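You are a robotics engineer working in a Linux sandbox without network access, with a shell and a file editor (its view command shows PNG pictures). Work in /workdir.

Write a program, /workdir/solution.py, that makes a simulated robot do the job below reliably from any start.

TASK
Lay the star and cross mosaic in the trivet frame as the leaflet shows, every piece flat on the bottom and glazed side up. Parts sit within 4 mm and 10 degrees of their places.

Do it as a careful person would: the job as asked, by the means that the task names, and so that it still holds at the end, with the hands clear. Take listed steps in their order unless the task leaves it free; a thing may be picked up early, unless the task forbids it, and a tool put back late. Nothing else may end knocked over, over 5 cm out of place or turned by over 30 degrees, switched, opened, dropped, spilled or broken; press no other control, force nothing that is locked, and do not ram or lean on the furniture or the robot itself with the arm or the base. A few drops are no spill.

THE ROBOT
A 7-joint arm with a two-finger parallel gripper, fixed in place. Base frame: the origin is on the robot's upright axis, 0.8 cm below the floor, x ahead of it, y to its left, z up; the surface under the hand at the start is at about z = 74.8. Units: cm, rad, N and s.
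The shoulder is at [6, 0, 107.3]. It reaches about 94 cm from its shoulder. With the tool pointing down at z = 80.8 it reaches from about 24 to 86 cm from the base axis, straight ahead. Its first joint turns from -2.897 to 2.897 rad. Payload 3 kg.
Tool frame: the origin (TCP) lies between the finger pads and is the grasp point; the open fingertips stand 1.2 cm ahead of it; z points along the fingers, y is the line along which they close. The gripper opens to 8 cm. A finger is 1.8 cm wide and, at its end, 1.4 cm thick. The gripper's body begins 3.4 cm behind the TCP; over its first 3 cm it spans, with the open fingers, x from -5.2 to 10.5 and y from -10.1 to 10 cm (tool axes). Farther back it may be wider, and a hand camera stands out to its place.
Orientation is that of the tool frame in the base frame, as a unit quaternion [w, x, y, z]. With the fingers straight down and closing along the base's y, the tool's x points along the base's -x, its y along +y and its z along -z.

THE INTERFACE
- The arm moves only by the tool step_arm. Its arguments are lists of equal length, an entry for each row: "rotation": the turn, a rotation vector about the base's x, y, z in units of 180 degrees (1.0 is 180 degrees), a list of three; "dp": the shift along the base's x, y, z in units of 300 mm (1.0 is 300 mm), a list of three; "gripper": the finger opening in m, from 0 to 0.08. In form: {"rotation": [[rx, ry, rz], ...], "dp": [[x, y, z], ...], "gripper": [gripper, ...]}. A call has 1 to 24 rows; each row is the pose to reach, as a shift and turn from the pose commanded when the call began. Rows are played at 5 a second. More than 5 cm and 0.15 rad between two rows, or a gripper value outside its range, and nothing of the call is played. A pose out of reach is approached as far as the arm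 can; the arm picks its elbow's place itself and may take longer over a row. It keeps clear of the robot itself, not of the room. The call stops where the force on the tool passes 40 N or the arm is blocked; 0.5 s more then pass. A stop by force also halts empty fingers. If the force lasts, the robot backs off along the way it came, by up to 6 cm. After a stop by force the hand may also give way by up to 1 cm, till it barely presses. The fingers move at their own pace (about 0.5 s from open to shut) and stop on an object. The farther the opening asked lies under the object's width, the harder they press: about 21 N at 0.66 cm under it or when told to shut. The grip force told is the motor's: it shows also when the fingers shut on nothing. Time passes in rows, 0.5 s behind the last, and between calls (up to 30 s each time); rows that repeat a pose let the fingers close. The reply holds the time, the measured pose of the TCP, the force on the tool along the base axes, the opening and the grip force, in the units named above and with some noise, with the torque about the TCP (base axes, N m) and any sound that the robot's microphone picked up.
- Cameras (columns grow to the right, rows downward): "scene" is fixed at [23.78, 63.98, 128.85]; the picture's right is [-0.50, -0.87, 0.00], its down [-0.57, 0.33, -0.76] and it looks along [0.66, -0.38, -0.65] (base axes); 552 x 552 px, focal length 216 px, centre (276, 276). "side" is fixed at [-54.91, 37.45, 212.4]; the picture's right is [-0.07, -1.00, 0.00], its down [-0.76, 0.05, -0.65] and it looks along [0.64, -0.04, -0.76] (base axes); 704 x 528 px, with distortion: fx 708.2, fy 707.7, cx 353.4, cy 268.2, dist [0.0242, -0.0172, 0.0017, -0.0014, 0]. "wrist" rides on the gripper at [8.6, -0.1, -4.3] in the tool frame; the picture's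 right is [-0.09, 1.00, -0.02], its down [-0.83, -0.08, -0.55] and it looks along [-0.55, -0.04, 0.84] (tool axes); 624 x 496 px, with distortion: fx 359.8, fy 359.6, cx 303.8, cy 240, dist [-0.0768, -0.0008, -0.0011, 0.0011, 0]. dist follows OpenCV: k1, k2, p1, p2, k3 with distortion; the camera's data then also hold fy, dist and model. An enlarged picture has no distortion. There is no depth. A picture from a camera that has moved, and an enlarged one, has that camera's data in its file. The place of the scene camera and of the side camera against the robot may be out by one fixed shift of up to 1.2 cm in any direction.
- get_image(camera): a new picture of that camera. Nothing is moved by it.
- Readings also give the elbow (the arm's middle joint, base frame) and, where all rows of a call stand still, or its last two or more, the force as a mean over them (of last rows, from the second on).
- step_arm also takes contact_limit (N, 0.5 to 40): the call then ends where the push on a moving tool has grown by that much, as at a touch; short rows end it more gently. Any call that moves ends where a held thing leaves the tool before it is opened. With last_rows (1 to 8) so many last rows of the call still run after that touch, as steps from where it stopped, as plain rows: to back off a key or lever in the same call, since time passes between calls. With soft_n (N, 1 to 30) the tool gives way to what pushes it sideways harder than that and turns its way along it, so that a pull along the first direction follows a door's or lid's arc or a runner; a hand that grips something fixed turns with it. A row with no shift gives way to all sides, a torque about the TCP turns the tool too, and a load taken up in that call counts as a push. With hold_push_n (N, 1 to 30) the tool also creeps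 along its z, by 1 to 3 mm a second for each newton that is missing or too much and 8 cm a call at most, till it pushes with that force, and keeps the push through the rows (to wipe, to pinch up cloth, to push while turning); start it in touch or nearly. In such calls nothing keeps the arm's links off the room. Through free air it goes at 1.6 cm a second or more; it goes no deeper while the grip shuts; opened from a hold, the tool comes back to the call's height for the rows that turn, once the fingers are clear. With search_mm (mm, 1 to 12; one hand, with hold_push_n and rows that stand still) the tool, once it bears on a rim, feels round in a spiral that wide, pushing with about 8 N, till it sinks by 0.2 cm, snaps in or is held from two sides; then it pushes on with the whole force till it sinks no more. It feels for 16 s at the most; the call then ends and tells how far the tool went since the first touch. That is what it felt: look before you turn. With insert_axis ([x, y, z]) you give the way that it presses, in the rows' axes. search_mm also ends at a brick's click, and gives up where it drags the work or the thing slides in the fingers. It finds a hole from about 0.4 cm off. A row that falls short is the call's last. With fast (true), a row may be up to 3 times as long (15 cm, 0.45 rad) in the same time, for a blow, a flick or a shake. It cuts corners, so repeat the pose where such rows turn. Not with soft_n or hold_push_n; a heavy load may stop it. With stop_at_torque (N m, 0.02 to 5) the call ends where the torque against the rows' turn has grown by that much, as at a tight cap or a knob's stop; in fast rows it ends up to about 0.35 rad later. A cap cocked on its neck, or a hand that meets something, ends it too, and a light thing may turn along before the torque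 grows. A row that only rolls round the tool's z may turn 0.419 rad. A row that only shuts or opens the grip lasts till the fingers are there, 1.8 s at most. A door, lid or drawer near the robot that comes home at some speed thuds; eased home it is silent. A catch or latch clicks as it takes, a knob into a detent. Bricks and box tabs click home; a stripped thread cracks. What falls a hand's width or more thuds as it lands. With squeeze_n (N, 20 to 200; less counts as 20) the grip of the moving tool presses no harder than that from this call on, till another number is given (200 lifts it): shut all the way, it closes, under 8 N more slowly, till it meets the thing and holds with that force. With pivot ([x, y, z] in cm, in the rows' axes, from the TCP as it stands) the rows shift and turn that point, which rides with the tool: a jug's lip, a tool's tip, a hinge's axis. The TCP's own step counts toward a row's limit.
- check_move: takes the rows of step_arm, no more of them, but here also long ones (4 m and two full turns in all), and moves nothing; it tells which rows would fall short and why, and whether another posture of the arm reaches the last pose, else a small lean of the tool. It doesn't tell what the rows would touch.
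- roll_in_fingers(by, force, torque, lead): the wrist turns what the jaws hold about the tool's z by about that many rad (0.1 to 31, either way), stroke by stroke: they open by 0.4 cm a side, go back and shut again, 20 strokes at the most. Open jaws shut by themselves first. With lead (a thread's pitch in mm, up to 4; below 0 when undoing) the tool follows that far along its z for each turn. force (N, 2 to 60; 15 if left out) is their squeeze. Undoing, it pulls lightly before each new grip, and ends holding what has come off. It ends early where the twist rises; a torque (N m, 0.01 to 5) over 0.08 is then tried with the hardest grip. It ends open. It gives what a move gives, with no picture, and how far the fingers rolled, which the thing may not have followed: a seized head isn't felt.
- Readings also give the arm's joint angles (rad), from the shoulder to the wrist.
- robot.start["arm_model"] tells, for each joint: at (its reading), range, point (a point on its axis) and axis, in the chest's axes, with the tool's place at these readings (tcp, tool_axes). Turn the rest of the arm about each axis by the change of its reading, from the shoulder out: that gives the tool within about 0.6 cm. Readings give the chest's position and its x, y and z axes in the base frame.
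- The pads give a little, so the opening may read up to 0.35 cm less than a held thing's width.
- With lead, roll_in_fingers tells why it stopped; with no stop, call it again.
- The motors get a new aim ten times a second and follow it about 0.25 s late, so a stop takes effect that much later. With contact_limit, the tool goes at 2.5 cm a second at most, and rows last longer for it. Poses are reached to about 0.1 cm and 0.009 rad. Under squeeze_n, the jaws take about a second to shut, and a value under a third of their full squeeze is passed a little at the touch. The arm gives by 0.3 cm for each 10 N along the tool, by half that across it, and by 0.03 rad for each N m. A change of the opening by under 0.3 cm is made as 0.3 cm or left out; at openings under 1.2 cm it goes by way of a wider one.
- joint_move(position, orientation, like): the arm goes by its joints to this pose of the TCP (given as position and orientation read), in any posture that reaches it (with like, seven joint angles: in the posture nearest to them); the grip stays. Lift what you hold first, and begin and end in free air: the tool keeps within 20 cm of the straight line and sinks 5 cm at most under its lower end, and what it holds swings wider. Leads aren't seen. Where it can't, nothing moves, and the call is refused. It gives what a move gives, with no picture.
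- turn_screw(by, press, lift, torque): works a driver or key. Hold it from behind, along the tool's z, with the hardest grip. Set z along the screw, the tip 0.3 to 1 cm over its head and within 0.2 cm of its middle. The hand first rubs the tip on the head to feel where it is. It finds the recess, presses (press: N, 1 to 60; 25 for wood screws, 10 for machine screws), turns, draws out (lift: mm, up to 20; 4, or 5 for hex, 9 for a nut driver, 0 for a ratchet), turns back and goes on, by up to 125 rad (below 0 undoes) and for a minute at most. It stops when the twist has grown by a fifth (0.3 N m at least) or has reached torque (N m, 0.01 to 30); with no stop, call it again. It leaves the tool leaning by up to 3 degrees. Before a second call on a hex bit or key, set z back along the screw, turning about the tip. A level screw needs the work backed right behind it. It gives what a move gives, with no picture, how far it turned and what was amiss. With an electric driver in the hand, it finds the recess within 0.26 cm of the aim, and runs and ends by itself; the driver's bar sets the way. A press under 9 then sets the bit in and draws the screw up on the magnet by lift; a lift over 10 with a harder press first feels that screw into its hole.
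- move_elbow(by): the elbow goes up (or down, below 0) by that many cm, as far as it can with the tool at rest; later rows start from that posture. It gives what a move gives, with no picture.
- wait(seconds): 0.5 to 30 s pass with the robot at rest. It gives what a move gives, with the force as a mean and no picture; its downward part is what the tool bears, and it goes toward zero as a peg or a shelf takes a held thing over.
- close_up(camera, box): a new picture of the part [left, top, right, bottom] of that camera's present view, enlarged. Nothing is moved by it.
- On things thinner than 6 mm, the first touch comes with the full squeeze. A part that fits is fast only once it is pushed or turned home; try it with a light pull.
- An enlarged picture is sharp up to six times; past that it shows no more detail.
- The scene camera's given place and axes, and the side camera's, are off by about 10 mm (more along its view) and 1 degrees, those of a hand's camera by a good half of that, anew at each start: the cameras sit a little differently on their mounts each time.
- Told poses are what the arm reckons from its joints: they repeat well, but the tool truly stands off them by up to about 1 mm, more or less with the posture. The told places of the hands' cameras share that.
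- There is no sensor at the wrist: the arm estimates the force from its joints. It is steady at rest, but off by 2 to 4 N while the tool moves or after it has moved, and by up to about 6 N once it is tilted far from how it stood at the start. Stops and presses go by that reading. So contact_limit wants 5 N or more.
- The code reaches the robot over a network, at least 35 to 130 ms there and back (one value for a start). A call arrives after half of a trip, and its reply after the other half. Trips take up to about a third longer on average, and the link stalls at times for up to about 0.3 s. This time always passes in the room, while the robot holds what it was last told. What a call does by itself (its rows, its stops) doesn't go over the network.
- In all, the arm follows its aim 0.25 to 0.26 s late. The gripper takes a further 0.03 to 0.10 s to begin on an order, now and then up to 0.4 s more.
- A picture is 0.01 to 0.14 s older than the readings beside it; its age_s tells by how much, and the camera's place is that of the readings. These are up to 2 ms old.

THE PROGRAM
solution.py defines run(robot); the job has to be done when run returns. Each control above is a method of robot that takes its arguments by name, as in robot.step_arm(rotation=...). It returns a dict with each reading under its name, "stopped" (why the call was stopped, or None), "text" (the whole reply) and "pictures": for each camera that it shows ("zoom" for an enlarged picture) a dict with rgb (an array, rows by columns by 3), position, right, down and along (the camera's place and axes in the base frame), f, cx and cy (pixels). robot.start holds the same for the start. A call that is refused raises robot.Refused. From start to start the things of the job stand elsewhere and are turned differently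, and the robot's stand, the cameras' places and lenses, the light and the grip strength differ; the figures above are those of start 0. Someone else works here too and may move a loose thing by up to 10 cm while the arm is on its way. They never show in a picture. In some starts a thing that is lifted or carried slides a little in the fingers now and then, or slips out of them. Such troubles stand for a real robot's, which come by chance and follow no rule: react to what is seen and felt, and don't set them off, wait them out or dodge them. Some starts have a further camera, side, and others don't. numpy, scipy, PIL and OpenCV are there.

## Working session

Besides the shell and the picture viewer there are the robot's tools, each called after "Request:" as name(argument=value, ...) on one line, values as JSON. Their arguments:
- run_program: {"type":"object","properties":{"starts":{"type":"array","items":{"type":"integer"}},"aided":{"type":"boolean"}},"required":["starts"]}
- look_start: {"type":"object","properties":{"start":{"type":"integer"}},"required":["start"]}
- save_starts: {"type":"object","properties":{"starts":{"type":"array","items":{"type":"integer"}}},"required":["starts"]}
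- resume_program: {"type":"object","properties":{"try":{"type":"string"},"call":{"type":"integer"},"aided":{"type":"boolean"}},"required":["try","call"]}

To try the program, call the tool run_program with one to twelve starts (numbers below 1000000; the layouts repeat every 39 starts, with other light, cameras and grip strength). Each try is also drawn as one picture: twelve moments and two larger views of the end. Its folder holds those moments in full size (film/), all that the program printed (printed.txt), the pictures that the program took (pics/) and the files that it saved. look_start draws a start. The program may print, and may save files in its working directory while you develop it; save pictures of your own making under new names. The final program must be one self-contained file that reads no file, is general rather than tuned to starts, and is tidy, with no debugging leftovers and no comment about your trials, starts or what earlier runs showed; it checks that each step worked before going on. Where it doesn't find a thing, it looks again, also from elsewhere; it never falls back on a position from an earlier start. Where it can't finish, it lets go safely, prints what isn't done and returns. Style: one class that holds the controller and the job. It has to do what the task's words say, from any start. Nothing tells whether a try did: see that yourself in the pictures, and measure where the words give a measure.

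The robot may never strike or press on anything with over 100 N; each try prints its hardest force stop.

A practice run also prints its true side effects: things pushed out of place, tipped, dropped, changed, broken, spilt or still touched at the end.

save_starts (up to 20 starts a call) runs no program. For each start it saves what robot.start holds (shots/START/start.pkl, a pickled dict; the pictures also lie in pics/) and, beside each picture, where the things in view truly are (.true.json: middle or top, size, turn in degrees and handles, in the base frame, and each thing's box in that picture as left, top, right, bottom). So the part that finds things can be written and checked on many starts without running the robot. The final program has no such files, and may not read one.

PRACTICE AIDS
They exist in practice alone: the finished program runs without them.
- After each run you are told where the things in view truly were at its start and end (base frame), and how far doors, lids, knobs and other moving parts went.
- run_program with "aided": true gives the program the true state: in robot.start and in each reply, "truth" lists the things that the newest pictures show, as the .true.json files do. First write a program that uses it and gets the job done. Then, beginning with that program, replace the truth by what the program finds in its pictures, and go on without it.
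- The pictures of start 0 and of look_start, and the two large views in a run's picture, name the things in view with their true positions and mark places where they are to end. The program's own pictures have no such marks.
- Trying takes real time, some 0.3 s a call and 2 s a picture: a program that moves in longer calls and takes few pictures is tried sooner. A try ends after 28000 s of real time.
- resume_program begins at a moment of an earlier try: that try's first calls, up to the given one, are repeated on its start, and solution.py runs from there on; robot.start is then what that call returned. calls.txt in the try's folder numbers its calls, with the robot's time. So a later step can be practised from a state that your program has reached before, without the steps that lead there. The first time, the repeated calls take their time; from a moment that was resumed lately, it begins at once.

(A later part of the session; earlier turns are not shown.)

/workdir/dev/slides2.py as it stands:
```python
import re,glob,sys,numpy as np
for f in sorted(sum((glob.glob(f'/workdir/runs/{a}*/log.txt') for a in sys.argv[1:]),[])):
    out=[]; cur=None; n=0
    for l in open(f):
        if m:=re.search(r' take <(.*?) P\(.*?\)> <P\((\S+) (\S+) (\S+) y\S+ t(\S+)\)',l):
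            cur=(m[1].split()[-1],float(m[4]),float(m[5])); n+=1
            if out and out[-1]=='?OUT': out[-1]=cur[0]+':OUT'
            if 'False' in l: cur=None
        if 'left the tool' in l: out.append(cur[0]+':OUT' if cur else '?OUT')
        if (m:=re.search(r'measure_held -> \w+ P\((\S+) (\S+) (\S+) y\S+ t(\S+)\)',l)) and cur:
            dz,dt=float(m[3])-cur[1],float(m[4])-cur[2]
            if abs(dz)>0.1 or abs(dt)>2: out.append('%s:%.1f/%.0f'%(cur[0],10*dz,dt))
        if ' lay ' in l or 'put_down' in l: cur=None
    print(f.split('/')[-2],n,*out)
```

Request:
run_program(starts=[7,19,24,25,26,27,29,30,31,32], aided=true)

```text
start 7: the program ran to its end; ended at 600 s after 484 calls; force stops 0; side effects: none; picture: runs/018_start7/film.png
truly, at the start (base frame, cm): trivet frame middle [60.2, 33.2, 74.0], turned -50.0 degrees; corner piece middle [52.1, 58.7, 73.8], turned 2.0 degrees; edge piece middle [45.2, 66.6, 73.8], turned 143.0 degrees; star piece middle [25.5, 54.0, 73.8], turned -67.0 degrees; corner piece middle [51.7, 12.5, 73.8], turned 120.0 degrees; edge piece middle [92.4, 18.2, 73.8], turned -54.0 degrees; star piece middle [59.8, 9.0, 73.8], turned -110.0 degrees; corner piece middle [65.4, 16.9, 73.8], turned 28.0 degrees; edge piece middle [36.0, 62.0, 73.8], turned 84.0 degrees; star piece middle [76.8, 11.9, 73.8], turned 68.0 degrees; corner piece middle [31.8, 40.6, 73.8], turned -51.0 degrees; edge piece middle [20.4, 49.3, 73.8], turned -82.0 degrees; star piece middle [40.5, 39.6, 73.8], turned 43.0 degrees; cross piece middle [68.9, 1.0, 73.8], turned -144.0 degrees
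truly, at the end (base frame, cm): trivet frame middle [60.2, 33.2, 74.0], turned -50.0 degrees; corner piece middle [62.4, 28.6, 74.6], turned 41.0 degrees; edge piece middle [66.2, 31.8, 74.6], turned 41.0 degrees; star piece middle [58.3, 35.9, 74.6], turned 176.0 degrees; corner piece middle [69.8, 35.0, 74.6], turned 131.0 degrees; edge piece middle [66.7, 38.7, 74.6], turned 131.0 degrees; star piece middle [62.6, 30.9, 74.6], turned 131.0 degrees; corner piece middle [63.5, 42.5, 74.6], turned -138.0 degrees; edge piece middle [59.3, 32.3, 74.6], turned -50.0 degrees; star piece middle [67.6, 35.2, 74.6], turned 85.0 degrees; corner piece middle [56.1, 36.0, 74.6], turned -49.0 degrees; edge piece middle [59.8, 39.3, 74.6], turned -140.0 degrees; star piece middle [63.3, 40.2, 74.6], turned -49.0 degrees; cross piece middle [63.0, 35.5, 74.6], turned -140.0 degrees; leaflet middle [83.1, 51.8, 85.8], turned -36.0 degrees
All pieces lie flat, at most 1.8 mm off their places.
worst mm/dz/deg [2.  0.3 2. ]
cpu 26 pics 124 stops 1

start 19: the program ran to its end; ended at 710 s after 587 calls; force stops 0; side effects: none; picture: runs/018_start19/film.png
truly, at the start (base frame, cm): trivet frame middle [65.8, 15.1, 74.2], turned -53.0 degrees; corner piece middle [39.9, 51.5, 74.0], turned 37.0 degrees; edge piece middle [52.4, 23.3, 74.0], turned -64.0 degrees; star piece middle [66.1, 43.7, 74.0], turned -11.0 degrees; corner piece middle [83.6, 9.2, 74.0], turned -178.0 degrees; edge piece middle [42.1, 32.9, 74.0], turned 70.0 degrees; star piece middle [52.0, 37.8, 74.0], turned 175.0 degrees; corner piece middle [85.9, -4.9, 74.0], turned 108.0 degrees; edge piece middle [87.5, 22.4, 74.0], turned -108.0 degrees; star piece middle [74.8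, 32.5, 74.0], turned 174.0 degrees; corner piece middle [76.0, 6.7, 74.0], turned -13.0 degrees; edge piece middle [82.4, -14.8, 74.0], turned -95.0 degrees; star piece middle [30.4, 47.1, 74.0], turned 69.0 degrees; cross piece middle [42.4, 21.7, 74.0], turned 76.0 degrees; number five tile middle [17.8, 46.4, 77.9], turned -49.0 degrees; sprig tile middle [13.3, 51.6, 77.9], turned -49.0 degrees
truly, at the end (base frame, cm): trivet frame middle [65.8, 15.1, 74.2], turned -53.0 degrees; corner piece middle [67.8, 10.0, 74.9], turned 37.0 degrees; edge piece middle [64.7, 14.2, 74.9], turned -53.0 degrees; star piece middle [73.6, 16.7, 74.9], turned -53.0 degrees; corner piece middle [76.1, 16.4, 74.9], turned 127.0 degrees; edge piece middle [65.7, 21.5, 74.9], turned -143.0 degrees; star piece middle [68.0, 12.5, 74.9], turned 172.0 degrees; corner piece middle [69.8, 24.8, 74.9], turned -144.0 degrees; edge piece middle [73.0, 20.4, 74.9], turned 126.0 degrees; star piece middle [64.0, 18.1, 74.9], turned 127.0 degrees; corner piece middle [61.5, 18.4, 74.9], turned -53.0 degrees; edge piece middle [72.0, 13.3, 74.9], turned 37.0 degrees; star piece middle [69.5, 22.2, 74.9], turned -53.0 degrees; cross piece middle [68.8, 17.4, 74.9], turned -53.0 degrees; leaflet middle [96.8, 43.4, 87.0], turned -44.0 degrees
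All pieces lie flat, at most 1.9 mm off their places.
worst mm/dz/deg [1.4 0.1 1. ]
cpu 32 pics 169 stops 4

start 24: the program ran to its end; ended at 661 s after 526 calls; force stops 0; side effects: none; picture: runs/018_start24/film.png
truly, at the start (base frame, cm): trivet frame middle [53.2, 34.4, 74.1], turned 151.0 degrees; corner piece middle [80.9, 24.4, 73.8], turned 60.0 degrees; edge piece middle [40.7, 46.0, 73.8], turned -42.0 degrees; star piece middle [28.6, 50.8, 73.8], turned -85.0 degrees; corner piece middle [48.1, 10.1, 73.8], turned -47.0 degrees; edge piece middle [51.4, 68.8, 73.8], turned -14.0 degrees; star piece middle [56.4, 4.3, 73.8], turned -112.0 degrees; corner piece middle [19.6, 37.2, 73.8], turned 126.0 degrees; edge piece middle [33.2, 33.7, 73.8], turned -142.0 degrees; star piece middle [30.2, 40.0, 73.8], turned -156.0 degrees; corner piece middle [39.4, 63.5, 73.8], turned 100.0 degrees; edge piece middle [67.2, 2.8, 73.8], turned -26.0 degrees; star piece middle [61.6, 13.4, 73.8], turned -136.0 degrees; cross piece middle [44.2, 15.1, 73.8], turned -147.0 degrees; number five tile middle [5.6, 58.5, 78.2], turned -30.0 degrees; sprig tile middle [-0.9, 62.3, 78.2], turned -30.0 degrees
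truly, at the end (base frame, cm): trivet frame middle [53.2, 34.4, 74.1], turned 151.0 degrees; corner piece middle [58.4, 33.1, 74.7], turned 151.0 degrees; edge piece middle [48.9, 26.7, 74.7], turned -29.0 degrees; star piece middle [56.1, 32.5, 74.7], turned -74.0 degrees; corner piece middle [53.4, 24.3, 74.7], turned 61.0 degrees; edge piece middle [54.0, 35.6, 74.7], turned 150.0 degrees; star piece middle [52.7, 26.6, 74.7], turned 16.0 degrees; corner piece middle [49.4, 38.3, 74.7], turned -119.0 degrees; edge piece middle [55.9, 28.7, 74.7], turned 61.0 degrees; star piece middle [46.8, 29.8, 74.7], turned -164.0 degrees; corner piece middle [44.5, 29.2, 74.7], turned -28.0 degrees; edge piece middle [47.0, 33.7, 74.7], turned -119.0 degrees; star piece middle [50.1, 35.7, 74.7], turned -119.0 degrees; cross piece middle [51.4, 31.2, 74.7], turned 151.0 degrees; leaflet middle [76.8, 48.5, 85.9], turned -44.0 degrees
All pieces lie flat, at most 1.5 mm off their places.
worst mm/dz/deg [1.6 0.2 1. ]
cpu 27 pics 133 stops 4

start 25: the program ran to its end; ended at 544 s after 475 calls; force stops 0; side effects: none; picture: runs/018_start25/film.png
truly, at the start (base frame, cm): trivet frame middle [59.2, 11.3, 74.8], turned -33.0 degrees; corner piece middle [50.4, -4.8, 74.6], turned -54.0 degrees; edge piece middle [77.9, 9.9, 74.6], turned 20.0 degrees; star piece middle [49.1, 25.3, 74.6], turned 102.0 degrees; corner piece middle [39.0, 17.5, 74.6], turned -66.0 degrees; edge piece middle [42.4, 36.7, 74.6], turned -14.0 degrees; star piece middle [86.8, -7.7, 74.6], turned -48.0 degrees; corner piece middle [60.3, 38.3, 74.6], turned -16.0 degrees; edge piece middle [77.9, -5.5, 74.6], turned 94.0 degrees; star piece middle [58.9,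 32.0, 74.6], turned 31.0 degrees; corner piece middle [67.8, -20.9, 74.6], turned -134.0 degrees; edge piece middle [62.8, -24.2, 74.6], turned 139.0 degrees; star piece middle [28.2, 39.2, 74.6], turned 109.0 degrees; cross piece middle [66.3, -11.2, 74.6], turned -103.0 degrees; number five tile middle [13.5, 45.2, 78.7], turned -52.0 degrees
truly, at the end (base frame, cm): trivet frame middle [59.2, 11.3, 74.8], turned -33.0 degrees; corner piece middle [54.6, 12.7, 75.4], turned -32.0 degrees; edge piece middle [64.7, 11.7, 75.4], turned 57.0 degrees; star piece middle [65.2, 15.0, 75.4], turned 102.0 degrees; corner piece middle [62.4, 7.6, 75.4], turned 57.0 degrees; edge piece middle [58.4, 10.3, 75.4], turned -33.0 degrees; star piece middle [60.1, 18.3, 75.4], turned 12.0 degrees; corner piece middle [67.4, 15.5, 75.4], turned 147.0 degrees; edge piece middle [57.2, 16.5, 75.4], turned -123.0 degrees; star piece middle [56.7, 13.2, 75.4], turned 12.0 degrees; corner piece middle [59.6, 20.5, 75.4], turned -123.0 degrees; edge piece middle [63.4, 18.1, 75.4], turned 147.0 degrees; star piece middle [61.8, 10.0, 75.4], turned 12.0 degrees; cross piece middle [61.0, 14.1, 75.4], turned 147.0 degrees; leaflet middle [85.8, 27.9, 86.8], turned -56.0 degrees
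All pieces lie flat, at most 2.0 mm off their places.
worst mm/dz/deg [2.2 0.4 1. ]
cpu 25 pics 126 stops 1

start 26: the program ran to its end; ended at 612 s after 540 calls; force stops 0; side effects: none; picture: runs/018_start26/film.png
truly, at the start (base frame, cm): trivet frame middle [65.9, 15.9, 74.6], turned -65.0 degrees; corner piece middle [62.1, 49.5, 74.4], turned 144.0 degrees; edge piece middle [43.5, 13.9, 74.4], turned 148.0 degrees; star piece middle [89.0, 11.7, 74.4], turned -36.0 degrees; corner piece middle [90.0, -6.3, 74.4], turned 172.0 degrees; edge piece middle [63.3, -8.3, 74.4], turned -77.0 degrees; star piece middle [56.3, 2.1, 74.4], turned 4.0 degrees; corner piece middle [81.8, 22.7, 74.4], turned 35.0 degrees; edge piece middle [53.2, 10.5, 74.4], turned -57.0 degrees; star piece middle [56.3, 26.7, 74.4], turned 135.0 degrees; corner piece middle [79.5, -14.9, 74.4], turned -90.0 degrees; edge piece middle [76.2, -0.8, 74.4], turned -94.0 degrees; star piece middle [43.3, 38.2, 74.4], turned 122.0 degrees; cross piece middle [36.8, 29.1, 74.4], turned -49.0 degrees
truly, at the end (base frame, cm): trivet frame middle [65.9, 15.9, 74.6], turned -65.0 degrees; corner piece middle [66.8, 11.3, 75.2], turned 25.0 degrees; edge piece middle [73.0, 19.2, 75.2], turned 115.0 degrees; star piece middle [72.9, 15.9, 75.2], turned -155.0 degrees; corner piece middle [71.1, 23.3, 75.2], turned -155.0 degrees; edge piece middle [70.8, 13.1, 75.2], turned 25.0 degrees; star piece middle [70.3, 21.3, 75.2], turned -110.0 degrees; corner piece middle [75.1, 15.1, 75.2], turned 114.0 degrees; edge piece middle [64.8, 15.3, 75.2], turned -65.0 degrees; star piece middle [64.8, 18.7, 75.2], turned 115.0 degrees; corner piece middle [62.7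, 19.5, 75.2], turned -65.0 degrees; edge piece middle [67.0, 21.4, 75.2], turned -155.0 degrees; star piece middle [67.4, 13.3, 75.2], turned 115.0 degrees; cross piece middle [68.9, 17.2, 75.2], turned -65.0 degrees; leaflet middle [94.4, 34.3, 87.3], turned -54.0 degrees
All pieces lie flat, at most 1.8 mm off their places.
worst mm/dz/deg [1.6 0.1 1. ]
cpu 31 pics 182 stops 1

start 27: the program ran to its end; ended at 607 s after 484 calls; force stops 0; side effects: none; picture: runs/018_start27/film.png
truly, at the start (base frame, cm): trivet frame middle [61.8, 13.8, 75.6], turned -56.0 degrees; corner piece middle [56.3, -6.4, 75.4], turned 157.0 degrees; edge piece middle [29.5, 30.5, 75.4], turned -158.0 degrees; star piece middle [68.6, 0.4, 75.4], turned -40.0 degrees; corner piece middle [61.9, -16.5, 75.4], turned 139.0 degrees; edge piece middle [74.0, -5.5, 75.4], turned 65.0 degrees; star piece middle [82.4, 5.2, 75.4], turned 51.0 degrees; corner piece middle [44.8, 51.0, 75.4], turned -46.0 degrees; edge piece middle [72.4, -20.7, 75.4], turned -48.0 degrees; star piece middle [63.5, 35.1, 75.4], turned -97.0 degrees; corner piece middle [45.8, 11.3, 75.4], turned 174.0 degrees; edge piece middle [30.9, 39.9, 75.4], turned 6.0 degrees; star piece middle [33.4, 22.3, 75.4], turned 40.0 degrees; cross piece middle [45.4, 27.2, 75.4], turned 146.0 degrees
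truly, at the end (base frame, cm): trivet frame middle [61.8, 13.8, 75.6], turned -56.0 degrees; corner piece middle [71.3, 14.4, 76.2], turned 124.0 degrees; edge piece middle [61.9, 19.6, 76.2], turned -146.0 degrees; star piece middle [60.3, 16.6, 76.2], turned -56.0 degrees; corner piece middle [66.0, 22.4, 76.2], turned -146.0 degrees; edge piece middle [67.3, 11.7, 76.2], turned 33.0 degrees; star piece middle [63.8, 11.4, 76.2], turned 124.0 degrees; corner piece middle [58.1, 17.1, 76.2], turned -56.0 degrees; edge piece middle [60.6, 13.1, 76.2], turned -56.0 degrees; star piece middle [69.1, 14.9, 76.2], turned -146.0 degrees; corner piece middle [63.4, 9.1, 76.2], turned 34.0 degrees; edge piece middle [68.6, 18.4, 76.2], turned 124.0 degrees; star piece middle [65.5, 20.1, 76.2], turned -11.0 degrees; cross piece middle [64.6, 15.7, 76.2], turned -146.0 degrees; leaflet middle [90.4, 30.8, 87.8], turned -45.0 degrees
All pieces lie flat, at most 1.5 mm off their places.
worst mm/dz/deg [1.3 0.2 1. ]
cpu 26 pics 127 stops 3

start 29: the program ran to its end; ended at 570 s after 478 calls; force stops 0; side effects: none; picture: runs/018_start29/film.png
truly, at the start (base frame, cm): trivet frame middle [40.6, 56.5, 75.8], turned -47.0 degrees; corner piece middle [15.8, 62.5, 75.6], turned 179.0 degrees; edge piece middle [29.3, 75.1, 75.6], turned 116.0 degrees; star piece middle [2.1, 72.0, 75.6], turned 151.0 degrees; corner piece middle [29.4, 43.6, 75.6], turned -160.0 degrees; edge piece middle [34.5, 32.7, 75.6], turned 58.0 degrees; star piece middle [70.8, 42.2, 75.6], turned 143.0 degrees; corner piece middle [24.6, 41.6, 75.6], turned 27.0 degrees; edge piece middle [17.5, 76.2, 75.6], turned 113.0 degrees; star piece middle [61.1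, 53.0, 75.6], turned -146.0 degrees; corner piece middle [46.1, 22.4, 75.6], turned -126.0 degrees; edge piece middle [44.4, 38.4, 75.6], turned -114.0 degrees; star piece middle [21.3, 48.7, 75.6], turned 96.0 degrees; cross piece middle [12.7, 70.7, 75.6], turned 176.0 degrees
truly, at the end (base frame, cm): trivet frame middle [40.6, 56.5, 75.8], turned -47.0 degrees; corner piece middle [43.5, 66.6, 76.4], turned -137.0 degrees; edge piece middle [47.1, 62.7, 76.4], turned 134.0 degrees; star piece middle [38.5, 59.1, 76.4], turned 89.0 degrees; corner piece middle [50.7, 58.8, 76.4], turned 133.0 degrees; edge piece middle [39.9, 62.9, 76.4], turned -137.0 degrees; star piece middle [43.3, 54.1, 76.4], turned -91.0 degrees; corner piece middle [43.2, 51.7, 76.4], turned 43.0 degrees; edge piece middle [39.5, 55.5, 76.4], turned -47.0 degrees; star piece middle [48.3, 59.0, 76.4], turned -136.0 degrees; corner piece middle [36.0, 59.2, 76.4], turned -46.0 degrees; edge piece middle [46.9, 55.3, 76.4], turned 43.0 degrees; star piece middle [43.5, 63.9, 76.4], turned 134.0 degrees; cross piece middle [43.4, 59.1, 76.4], turned 44.0 degrees; leaflet middle [53.1, 82.2, 88.8], turned -44.0 degrees
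All pieces lie flat, at most 1.7 mm off their places.
worst mm/dz/deg [1.6 0.1 1. ]
cpu 25 pics 126 stops 1

start 30: the program ran to its end; ended at 593 s after 506 calls; force stops 0; side effects: none; picture: runs/018_start30/film.png
truly, at the start (base frame, cm): trivet frame middle [59.6, 14.3, 74.2], turned -63.0 degrees; corner piece middle [80.1, 7.3, 74.0], turned -8.0 degrees; edge piece middle [40.2, 41.5, 74.0], turned -2.0 degrees; star piece middle [41.5, 23.4, 74.0], turned 158.0 degrees; corner piece middle [74.5, -10.0, 74.0], turned -24.0 degrees; edge piece middle [86.4, 0.0, 74.0], turned -145.0 degrees; star piece middle [63.1, -7.5, 74.0], turned -90.0 degrees; corner piece middle [33.6, 20.5, 74.0], turned 8.0 degrees; edge piece middle [73.8, 2.2, 74.0], turned -120.0 degrees; star piece middle [51.0, 39.7, 74.0], turned 63.0 degrees; corner piece middle [44.8, 29.8, 74.0], turned 100.0 degrees; edge piece middle [60.5, 32.5, 74.0], turned 66.0 degrees; star piece middle [57.9, 49.9, 74.0], turned 46.0 degrees; cross piece middle [70.8, -17.5, 74.0], turned 109.0 degrees; number five tile middle [20.4, 51.7, 78.5], turned -35.0 degrees; sprig tile middle [14.2, 56.1, 78.5], turned -35.0 degrees
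truly, at the end (base frame, cm): trivet frame middle [59.6, 14.3, 74.2], turned -63.0 degrees; corner piece middle [56.4, 17.8, 74.8], turned -62.0 degrees; edge piece middle [58.5, 13.8, 74.8], turned -62.0 degrees; star piece middle [58.4, 17.1, 74.8], turned 28.0 degrees; corner piece middle [60.7, 9.6, 74.8], turned 26.0 degrees; edge piece middle [66.6, 17.9, 74.8], turned 117.0 degrees; star piece middle [63.8, 20.0, 74.8], turned 162.0 degrees; corner piece middle [64.4, 22.1, 74.8], turned -152.0 degrees; edge piece middle [60.5, 19.9, 74.8], turned -153.0 degrees; star piece middle [66.6, 14.6, 74.8], turned 73.0 degrees; corner piece middle [68.7, 13.9, 74.8], turned 117.0 degrees; edge piece middle [64.7, 11.7, 74.8], turned 27.0 degrees; star piece middle [61.2, 11.8, 74.8], turned 72.0 degrees; cross piece middle [62.5, 15.8, 74.8], turned 117.0 degrees; leaflet middle [87.7, 36.5, 87.8], turned -50.0 degrees
All pieces lie flat, at most 1.6 mm off their places.
worst mm/dz/deg [2.  0.3 1. ]
cpu 26 pics 132 stops 2

start 31: the program ran to its end; ended at 549 s after 479 calls; force stops 0; side effects: none; picture: runs/018_start31/film.png
truly, at the start (base frame, cm): trivet frame middle [52.5, -24.9, 75.6], turned -86.0 degrees; corner piece middle [38.9, -19.0, 75.4], turned -63.0 degrees; edge piece middle [37.0, -4.4, 75.4], turned -137.0 degrees; star piece middle [68.9, -39.4, 75.4], turned -177.0 degrees; corner piece middle [44.5, 7.6, 75.4], turned 36.0 degrees; edge piece middle [46.6, -6.1, 75.4], turned 132.0 degrees; star piece middle [63.5, -12.3, 75.4], turned 82.0 degrees; corner piece middle [34.4, -16.8, 75.4], turned 49.0 degrees; edge piece middle [69.6, -8.3, 75.4], turned -21.0 degrees; star piece middle [50.5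, -61.2, 75.4], turned -29.0 degrees; corner piece middle [61.1, -53.6, 75.4], turned -117.0 degrees; edge piece middle [55.9, -51.4, 75.4], turned 26.0 degrees; star piece middle [41.7, -9.1, 75.4], turned -82.0 degrees; cross piece middle [54.2, -40.3, 75.4], turned -85.0 degrees
truly, at the end (base frame, cm): trivet frame middle [52.5, -25.0, 75.6], turned -86.0 degrees; corner piece middle [60.5, -28.9, 76.2], turned 94.0 degrees; edge piece middle [51.3, -25.0, 76.2], turned -87.0 degrees; star piece middle [58.8, -27.6, 76.2], turned 139.0 degrees; corner piece middle [51.5, -29.6, 76.2], turned 4.0 degrees; edge piece middle [60.1, -24.5, 76.2], turned 94.0 degrees; star piece middle [52.9, -27.9, 76.2], turned 139.0 degrees; corner piece middle [51.0, -20.5, 76.2], turned -87.0 degrees; edge piece middle [56.0, -29.2, 76.2], turned 3.0 degrees; star piece middle [52.5, -22.0, 76.2], turned 49.0 degrees; corner piece middle [59.9, -19.9, 76.2], turned -176.0 degrees; edge piece middle [55.4, -20.3, 76.2], turned -176.0 degrees; star piece middle [58.4, -21.6, 76.2], turned 4.0 degrees; cross piece middle [55.7, -24.8, 76.2], turned -176.0 degrees; leaflet middle [89.2, -27.1, 88.2], turned -84.0 degrees
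All pieces lie flat, at most 1.2 mm off their places.
worst mm/dz/deg [1.3 0.  1. ]
cpu 25 pics 128 stops 3

start 32: the program ran to its end; ended at 596 s after 509 calls; force stops 0; side effects: none; picture: runs/018_start32/film.png
truly, at the start (base frame, cm): trivet frame middle [62.5, 22.4, 74.8], turned -43.0 degrees; corner piece middle [77.6, -3.3, 74.6], turned 15.0 degrees; edge piece middle [75.7, 2.6, 74.6], turned -24.0 degrees; star piece middle [57.0, 41.1, 74.6], turned 28.0 degrees; corner piece middle [74.5, -18.0, 74.6], turned -90.0 degrees; edge piece middle [49.6, 46.2, 74.6], turned -106.0 degrees; star piece middle [59.9, 0.3, 74.6], turned -140.0 degrees; corner piece middle [78.8, 20.3, 74.6], turned 101.0 degrees; edge piece middle [33.2, 22.7, 74.6], turned 107.0 degrees; star piece middle [34.7, 50.5, 74.6], turned 129.0 degrees; corner piece middle [75.1, 14.4, 74.6], turned 175.0 degrees; edge piece middle [92.3, 2.4, 74.6], turned -169.0 degrees; star piece middle [39.3, 39.9, 74.6], turned 108.0 degrees; cross piece middle [31.2, 36.6, 74.6], turned 92.0 degrees
truly, at the end (base frame, cm): trivet frame middle [62.5, 22.4, 74.8], turned -43.0 degrees; corner piece middle [64.8, 31.9, 75.4], turned -133.0 degrees; edge piece middle [61.4, 28.4, 75.4], turned -133.0 degrees; star piece middle [60.4, 24.8, 75.4], turned 2.0 degrees; corner piece middle [58.0, 24.7, 75.4], turned -43.0 degrees; edge piece middle [68.6, 21.7, 75.4], turned 47.0 degrees; star piece middle [65.1, 20.4, 75.4], turned -178.0 degrees; corner piece middle [72.0, 25.2, 75.4], turned 137.0 degrees; edge piece middle [61.6, 21.4, 75.4], turned -43.0 degrees; star piece middle [69.5, 25.1, 75.4], turned 137.0 degrees; corner piece middle [65.2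, 18.0, 75.4], turned 47.0 degrees; edge piece middle [68.3, 28.5, 75.4], turned 137.0 degrees; star piece middle [64.8, 29.6, 75.4], turned 92.0 degrees; cross piece middle [65.0, 25.0, 75.4], turned 46.0 degrees; leaflet middle [82.5, 45.3, 86.9], turned -52.0 degrees
All pieces lie flat, at most 1.5 mm off their places.
worst mm/dz/deg [1.4 0.2 1. ]
cpu 26 pics 133 stops 1
```

```bash
cd /workdir && ls dev dev/parts dev/old && mkdir -p dev/old/v4 && cp dev/parts/* dev/old/v4/ && wc -l dev/parts/* && python3 dev/slides2.py 018 | tail -40
```

```text
dev:
a.png
b.png
base.py
brief.sh
calib.pkl
edit.py
insp.pkl
insp.py
kick.py
leaf.py
leaf_ref.png
lib.py
m.png
m2.png
m_scene_0.jpg
m_scene_12.jpg
m_scene_24.jpg
m_scene_36.jpg
m_side_0.jpg
m_side_12.jpg
m_side_24.jpg
m_side_36.jpg
m_wrist_0.jpg
m_wrist_12.jpg
m_wrist_24.jpg
m_wrist_36.jpg
mk.sh
mkinsp.py
mont.py
old
parts
res.py
rows.pkl
show.py
slides.py
slides2.py
sum.py
sum2.py
t1.py
t10.py
t11.py
t12.py
t13.py
t14.py
t15.py
t16.py
t17.py
t2.py
t3.py
t4.py
t5.py
t6.py
t7.py
t8.py
t9.py

dev/old:
v1
v3

dev/parts:
a_geometry.py
b_vision.py
c_things.py
d_hand.py
e_job.py
z_debug.py
  141 dev/parts/a_geometry.py
  208 dev/parts/b_vision.py
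  175 dev/parts/c_things.py
  121 dev/parts/d_hand.py
  817 dev/parts/e_job.py
   98 dev/parts/z_debug.py
 1560 total
018_start19 16 edge:1.5/4 edge:0.8/3 edge:-4.5/14
018_start24 14 star:3.7/0 cross:3.4/0
018_start25 13
018_start26 13 corner:2.0/-2
018_start27 13
018_start29 13
018_start30 14
018_start31 13
018_start32 15
018_start7 13
```

```bash
cd /workdir && cat dev/parts/a_geometry.py dev/parts/b_vision.py
```

```text
"""Lay the star and cross mosaic in the trivet frame as the leaflet shows.

Lengths are in cm and angles in rad. A pose is a 4 x 4 matrix in the base frame; that of a
thing also carries its size. A stance is a pose of the tool as [x, y, z, yaw, lean, roll].
"""
import functools
import itertools
from types import SimpleNamespace

import cv2
import numpy as np
from scipy import fft, ndimage
from scipy.optimize import least_squares, minimize
from scipy.spatial import cKDTree
from scipy.spatial.transform import Rotation

DEG = np.pi / 180

# ---------------------------------------------------------------------------- the kit
# Nominal measures. The kit's true size is one common factor, which is measured.
PITCH = 6.4
THICK = 1.2
FEET, FLOOR, RIM = 0.22, 0.8, 1.6
GLAZE_BEVEL = (0.05, 0.11)      # inset and height
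FOOT_BEVEL = (0.1, 0.38)
WOOD_BEVEL = (0.04, 0.04)
TIP, NOTCH, NECK, ARM, JOINT = 3.059, 2.341, 2.222, 0.837, 0.1


def turned(points, angle):
    """Plane points turned about the origin."""
    c, s = np.cos(angle), np.sin(angle)
    return np.asarray(points, float) @ np.array([[c, s], [-s, c]])


OUTLINE = {
    'star': np.array([turned([NOTCH if k % 2 else TIP, 0], k * 22.5 * DEG) for k in range(16)]),
    'cross': np.vstack([turned([(TIP, 0), (NECK, ARM), (ARM, ARM), (ARM, NECK)], k * 90 * DEG)
                        for k in range(4)]),
    'edge': np.array([(JOINT - TIP, JOINT), (TIP - JOINT, JOINT), (NECK, ARM), (ARM, ARM),
                      (ARM, NECK), (0, TIP), (-ARM, NECK), (-ARM, ARM), (-NECK, ARM)]),
    'corner': np.array([(JOINT, JOINT), (TIP - JOINT, JOINT), (NECK, ARM), (ARM, ARM),
                        (ARM, NECK), (JOINT, TIP - JOINT)]),
    'frame': np.array([(-7.7, -7.7), (-1.7, -7.7), (-1.7, -14.7), (1.7, -14.7), (1.7, -7.7),
                       (7.7, -7.7), (7.7, 7.7), (-7.7, 7.7)]),
}
WELL = 6.5 * np.array([(-1, -1), (-1, 1), (1, 1), (1, -1)])
SYMMETRY = {'star': 8, 'cross': 4, 'edge': 1, 'corner': 1, 'frame': 1}
COUNT = {'star': 4, 'cross': 1, 'edge': 4, 'corner': 4}
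MIDDLE = {'star': (0, 0), 'cross': (0, 0), 'edge': (0, 1.1), 'corner': (1.0, 1.0)}


# ---------------------------------------------------------------------------- geometry
def wrapped(angle, period=2 * np.pi):
    return (angle + period / 2) % period - period / 2


def level_pose(x, y, z, yaw, size=1.0):
    pose = np.diag([size, size, size, 1.0])
    pose[:2, :2] = size * turned(np.eye(2), yaw).T
    pose[:3, 3] = x, y, z
    return pose


def offset_pose(offset):
    """The pose for a shift and a rotation vector, six numbers in all."""
    pose = np.eye(4)
    pose[:3, :3] = Rotation.from_rotvec(offset[3:6]).as_matrix()
    pose[:3, 3] = offset[:3]
    return pose


def yaw_of(pose):
    return np.arctan2(pose[1, 0], pose[0, 0])


def carried(pose, points):
    """Points given in a pose's own axes, seen from outside."""
    return np.asarray(points, float) @ pose[:3, :3].T + pose[:3, 3]


def at_height(points, z):
    points = np.asarray(points, float)
    return np.concatenate([points, np.broadcast_to(z, points.shape[:-1])[..., None]], axis=-1)


def along_outline(polygon, step, trim=0.0):
    """Points along a polygon, short of its corners by trim, and the normals to their right."""
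    points, normals = [], []
    for a, b in zip(polygon, np.roll(polygon, -1, axis=0)):
        length = np.linalg.norm(b - a)
        way = (b - a) / length
        count = max(1, round((length - 2 * trim) / step))
        points.append(a + np.outer(trim + (np.arange(count) + 0.5) * (length - 2 * trim) / count, way))
        normals.append(np.tile([way[1], -way[0]], (count, 1)))
    return np.vstack(points), np.vstack(normals)


def depth_in(polygon, points):
    """How far each point lies inside a polygon; below zero outside."""
    contour = np.asarray(polygon, np.float32)[:, :2].copy()
    return np.array([cv2.pointPolygonTest(contour, (float(p[0]), float(p[1])), True) for p in points])


def ring_of(kind, pose, z=0.0):
    """The corners of a thing's outline, at a height over its underside."""
    return carried(pose, at_height(OUTLINE[kind], z))


def middle_of(kind, pose):
    return carried(pose, [*MIDDLE[kind], THICK])


def apart(kind, pose, other):
    """How far the farthest corner of a thing moves between two poses."""
    return np.linalg.norm(ring_of(kind, pose, THICK) - ring_of(kind, other, THICK), axis=1).max()


def overlap(thing, other, depth=0.3):
    """Whether a thing, as (kind, pose), lies over or under another by more than some depth."""
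    points, normals = along_outline(OUTLINE[thing[0]], 0.8)
    core = carried(np.linalg.inv(other[1]) @ thing[1], at_height(points - depth * normals, 0))
    return depth_in(OUTLINE[other[0]], core).max() > 0


def plane_grid(centre, half, cell):
    ticks = np.arange(-half, half, cell)
    return np.dstack(np.meshgrid(ticks + centre[0], ticks + centre[1]))


@functools.cache
def top_of(kind):
    """Points all over a thing's upper side, in its own axes."""
    cells = plane_grid((0, 0), 15, 0.75).reshape(-1, 2)
    points = np.vstack([along_outline(OUTLINE[kind], 0.3)[0], cells[depth_in(OUTLINE[kind], cells) > 0.2]])
    if kind != 'frame':
        return at_height(points, THICK)
    return np.vstack([at_height(points, np.where(depth_in(WELL, points) > 0, FLOOR, RIM)),
                      at_height(along_outline(WELL, 0.3)[0], RIM)])


# ---------------------------------------------------------------------------- pictures
def camera_pose(picture):
    pose = np.eye(4)
    axes = np.column_stack([picture['right'], picture['down'], picture['along']])
    pose[:3, :3] = Rotation.from_matrix(axes).as_matrix()
    pose[:3, 3] = picture['position']
    return pose


def make_view(picture, correction):
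    """A picture with its camera. Its colours are logarithms: brightness, warmth, greenness."""
    r, g, b = np.moveaxis(np.log(picture['rgb'].astype(np.float32) + 12), 2, 0)
    dist = picture.get('dist')
    told = camera_pose(picture)
    return SimpleNamespace(
        colours=np.dstack([(r + g + b) / 3, r - b, 1.5 * (g - (r + b) / 2)]),
        hidden=np.zeros(r.shape, np.uint8), told=told, pose=told @ correction,
        focal=np.array([picture['f'], picture.get('fy', picture['f'])]),
        centre=np.array([picture['cx'], picture['cy']]) - 0.5,
        dist=np.zeros(5) if dist is None else np.asarray(dist, float))


def to_pixels(view, seen):
    """Pixels of points given in the camera's axes."""
    depth = np.maximum(seen[..., 2], 0.05)
    x, y = seen[..., 0] / depth, seen[..., 1] / depth
    k1, k2, p1, p2, k3 = view.dist
    r2 = np.minimum(x * x + y * y, 2.5)
    gain = 1 + r2 * (k1 + r2 * (k2 + r2 * k3)) + np.clip(2 * (p1 * y + p2 * x), -0.05, 0.05)
    return np.stack([x * gain + p2 * r2, y * gain + p1 * r2], axis=-1) * view.focal + view.centre


def project(view, points):
    return to_pixels(view, carried(np.linalg.inv(view.pose), points))


def sample(image, pixels):
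    grid = np.clip(pixels, -9, 9999).astype(np.float32).reshape(len(pixels), -1, 2)
    values = cv2.remap(image, grid, None, cv2.INTER_LINEAR, borderMode=cv2.BORDER_REPLICATE)
    return values.reshape(pixels.shape[:-1] + image.shape[2:])


def in_sight(hidden, pixels):
    rows, columns = hidden.shape
    inside = np.all((pixels > 3) & (pixels < [columns - 4, rows - 4]), axis=-1)
    return inside & (sample(hidden, pixels) == 0)


def paint_solid(mask, view, bottom, top, margin):
    """Mark in mask what a prism between two polygons covers."""
    low, high = (np.clip(project(view, ring), -5000, 5000).round().astype(np.int32)
                 for ring in (bottom, top))
    walls = np.stack([low, high, np.roll(high, 1, axis=0), np.roll(low, 1, axis=0)], axis=1)
    for face in [high, *walls]:
        cv2.fillPoly(mask, [face], 255)
        cv2.polylines(mask, [face], True, 255, 2 * margin + 1)


def from_above(view, grid, z):
    """The colours of a level grid of points, and which of them the view shows."""
    pixels = project(view, at_height(grid, z))
    return sample(cv2.GaussianBlur(view.colours, (0, 0), 0.6), pixels), in_sight(view.hidden, pixels)


def match_outline(view, kind, centre, half, shapes, cell, least):
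    """Poses round a point at which the kind's top would have the edges in a view, best first.

    Each shape is a pose that sizes and tilts the thing.
    """
    half = fft.next_fast_len(int(2 * half / cell)) * cell / 2 - 1e-6
    grid = plane_grid(centre, half, cell)
    colours, shown = from_above(view, grid, centre[2])
    down, across = np.gradient(cv2.GaussianBlur(colours, (0, 0), 0.8), axis=(0, 1))
    field = ((across + 1j * down) ** 2).sum(axis=2)
    spectrum = fft.fft2((shown * field / (np.abs(field) + 0.035 ** 2)).astype(np.complex64))
    points, normals = along_outline(OUTLINE[kind], cell)
    if kind == 'frame':
        points, normals = map(np.vstack, zip((points, normals), along_outline(WELL, 2 * cell)))
    middle = points.mean(axis=0)
    period = 2 * np.pi / SYMMETRY[kind]
    turns = int(np.ceil(period * np.linalg.norm(points - middle, axis=1).mean() / (1.6 * cell)))
    trials = [shape @ level_pose(0, 0, 0, turn * period / turns) for shape in shapes for turn in range(turns)]
    best = np.zeros(shown.shape, np.float32)
    winner = np.zeros(shown.shape, int)
    for index, trial in enumerate(trials):
        columns, rows = np.round((middle - points) @ trial[:2, :2].T / cell).astype(int).T
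        facing = normals @ np.linalg.inv(trial[:2, :2]) @ [1, -1j]
        stencil = np.zeros(shown.shape, np.complex64)
        np.add.at(stencil, (rows, columns), (facing / np.abs(facing)) ** 2 / len(points))
        score = fft.ifft2(spectrum * fft.fft2(stencil)).real
        winner[score > best] = index
        np.maximum(best, score, out=best)
    peaks = np.argwhere((best == ndimage.maximum_filter(best, 5)) & (best > least))
    from_top = level_pose(*-middle, -(RIM if kind == 'frame' else THICK), 0)
    return [level_pose(*grid[peak], centre[2], 0) @ trials[winner[peak]] @ from_top
            for peak in sorted(map(tuple, peaks), key=lambda peak: -best[peak])]


def sized(sizes):
    return [level_pose(0, 0, 0, 0, size) for size in sizes]


def sight_of(view, kind, covers=(), walls=True):
    """A thing of some kind in a view, partly covered by the pieces given as (kind, pose)."""
    hidden = view.hidden.copy()
    for cover, pose in covers:
        paint_solid(hidden, view, ring_of(cover, pose), ring_of(cover, pose, THICK), 3)
    return SimpleNamespace(view=view, kind=kind, hidden=hidden, walls=walls)


def visible_edges(kind, eye, walls):
    """The edges of a thing that show from eye, in its own axes; without walls, its top's alone.

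    Gives points, the directions of the edges there, and a point of the face behind each.
    """
    if kind == 'frame':
        points, normals = along_outline(OUTLINE[kind], 0.4, 0.3)
        foot, top, (top_inset, top_drop), (foot_inset, foot_rise) = FEET, RIM, WOOD_BEVEL, WOOD_BEVEL
    else:
        points, normals = along_outline(OUTLINE[kind], 0.14, 0.15)
        foot, top, (top_inset, top_drop), (foot_inset, foot_rise) = 0, THICK, GLAZE_BEVEL, FOOT_BEVEL
    slant = ((eye[:2] - points) * normals).sum(axis=1) / max(eye[2] - top, 0.5)
    upper = np.where((-slant * top_drop > top_inset)[:, None],
                     at_height(points - top_inset * normals, top), at_height(points, top - top_drop))
    lower = np.where((slant * foot_rise > foot_inset)[:, None],
                     at_height(points - foot_inset * normals, foot), at_height(points, foot + foot_rise))
    open_wall = (slant > 0.25) & walls
    for share in (0.5, 1.0):
        ray = points + (eye[:2] - points) * share * top / max(eye[2], top)
        open_wall &= depth_in(OUTLINE[kind], ray) < 0
    ways = at_height(turned(normals, np.pi / 2), 0)
    face = at_height(points - 0.25 * normals, top)
    if kind == 'frame':
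        inner, inward = along_outline(WELL, 0.4, 0.3)
        clear = open_wall | (slant < 0.01)
        wall = at_height(points, 0.4 * top)
        parts = [(upper[clear], ways[clear], face[clear]),
                 (at_height(inner, top - top_drop), at_height(turned(inward, np.pi / 2), 0),
                  at_height(inner - 0.25 * inward, top))]
    else:
        wall = at_height(points, 0.55 * top)
        parts = [(upper, ways, np.where((slant > 0.25)[:, None], at_height(points, top - 0.4), face))]
    parts.append((lower[open_wall], ways[open_wall], wall[open_wall]))
    return [np.vstack(column) for column in zip(*parts)]


def find_edges(sight, to_camera, reach):
    """Search the picture, within reach of a thing's visible edges, for where they truly run."""
    view, hidden = sight.view, sight.hidden
    points, ways, faces = visible_edges(sight.kind, np.linalg.inv(to_camera)[:3, 3], sight.walls)
    pixels, ahead, behind = (to_pixels(view, carried(to_camera, p))
                             for p in (points, points + 0.01 * ways, faces))
    ways = (ahead - pixels) / np.linalg.norm(ahead - pixels, axis=1, keepdims=True)
    normals = turned(ways, np.pi / 2)
    normals[((behind - pixels) * normals).sum(axis=1) > 0] *= -1
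    per_cm = view.focal[0] / np.maximum(carried(to_camera, points)[:, 2], 4)
    step = np.maximum(0.5, 0.012 * per_cm)
    span = np.maximum(reach * per_cm, 1.5) / step
    ticks = np.arange(-int(span.max()) - 6, int(span.max()) + 7)
    spots = pixels[:, None, None] + step[:, None, None, None] * (
        ticks[:, None, None] * normals[:, None, None] + np.arange(-4, 5, 2)[:, None] * ways[:, None, None])
    profiles = sample(view.colours, spots).mean(axis=2)
    slope = np.linalg.norm(ndimage.gaussian_filter1d(profiles, 1.2, axis=1, order=1), axis=2)
    before, after = np.roll(slope, 1, axis=1), np.roll(slope, -1, axis=1)
    unlike = np.linalg.norm(np.roll(profiles, 5, axis=1) - sample(view.colours, behind)[:, None], axis=2)
    merit = (slope / (slope + 0.5) / (1 + (unlike / 0.7) ** 2)
             * np.clip(1.15 - 0.5 * (ticks / span[:, None]) ** 2, 0, 1)
             * ((slope > before) & (slope >= after) & (np.abs(ticks) <= span[:, None])))
    peak = np.arange(len(points)), merit.argmax(axis=1)
    fine = 0.5 * (after - before)[peak] / np.maximum((2 * slope - before - after)[peak], 1e-6)
    shown = in_sight(hidden, pixels) & in_sight(hidden, behind)
    targets = pixels + ((ticks[peak[1]] + np.clip(fine, -1, 1)) * step)[:, None] * normals
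    weights = np.clip((slope[peak] - 0.008) / 0.02, 0, 1) * (merit[peak] > 0)
    return SimpleNamespace(points=points, normals=normals, targets=targets, per_cm=per_cm, shown=shown,
                           weights=weights * shown * in_sight(hidden, targets))


def fit_edges(sights, to_cameras, spread, reaches):
    """Fit some numbers, of about the given spread round zero, to the edges in pictures.

    to_cameras(numbers) gives the thing's pose in the camera of each sight. Gives the numbers,
    and for each sight the share of its edges that could be seen and of those that agree.
    """
    spread = np.asarray(spread, float)
    numbers = np.zeros(len(spread))

    def misses(values):
        return [((to_pixels(s.view, carried(pose, e.points)) - e.targets) * e.normals).sum(axis=1) / e.per_cm
                for s, pose, e in zip(sights, to_cameras(values * spread), edges)]

    for reach in reaches:
        edges = [find_edges(sight, pose, reach) for sight, pose in zip(sights, to_cameras(numbers * spread))]
        weights = np.concatenate([e.weights for e in edges])
        miss = np.concatenate(misses(numbers))
        slopes = np.column_stack([(np.concatenate(misses(numbers + d)) - miss) / 1e-3
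                                  for d in 1e-3 * np.eye(len(spread))])
        change = np.zeros(len(spread))
        for slack in reach * np.array([1, 0.6, 0.4, 0.3, 0.25, 0.2, 0.2]):
            trust = weights / (1 + ((miss + slopes @ change) / slack) ** 2) ** 2 / 0.08 ** 2
            change = -np.linalg.solve((slopes.T * trust) @ slopes + np.eye(len(spread)),
                                      (slopes.T * trust) @ miss + numbers)
        numbers = numbers + change
    seen = [e.shown.mean() for e in edges]
    agree = [e.weights @ np.maximum(1 - (m / np.maximum(0.08, 1.4 / e.per_cm)) ** 2, 0) / max(e.shown.sum(), 1)
             for e, m in zip(edges, misses(numbers))]
    return numbers * spread, np.array(seen), np.array(agree)
```

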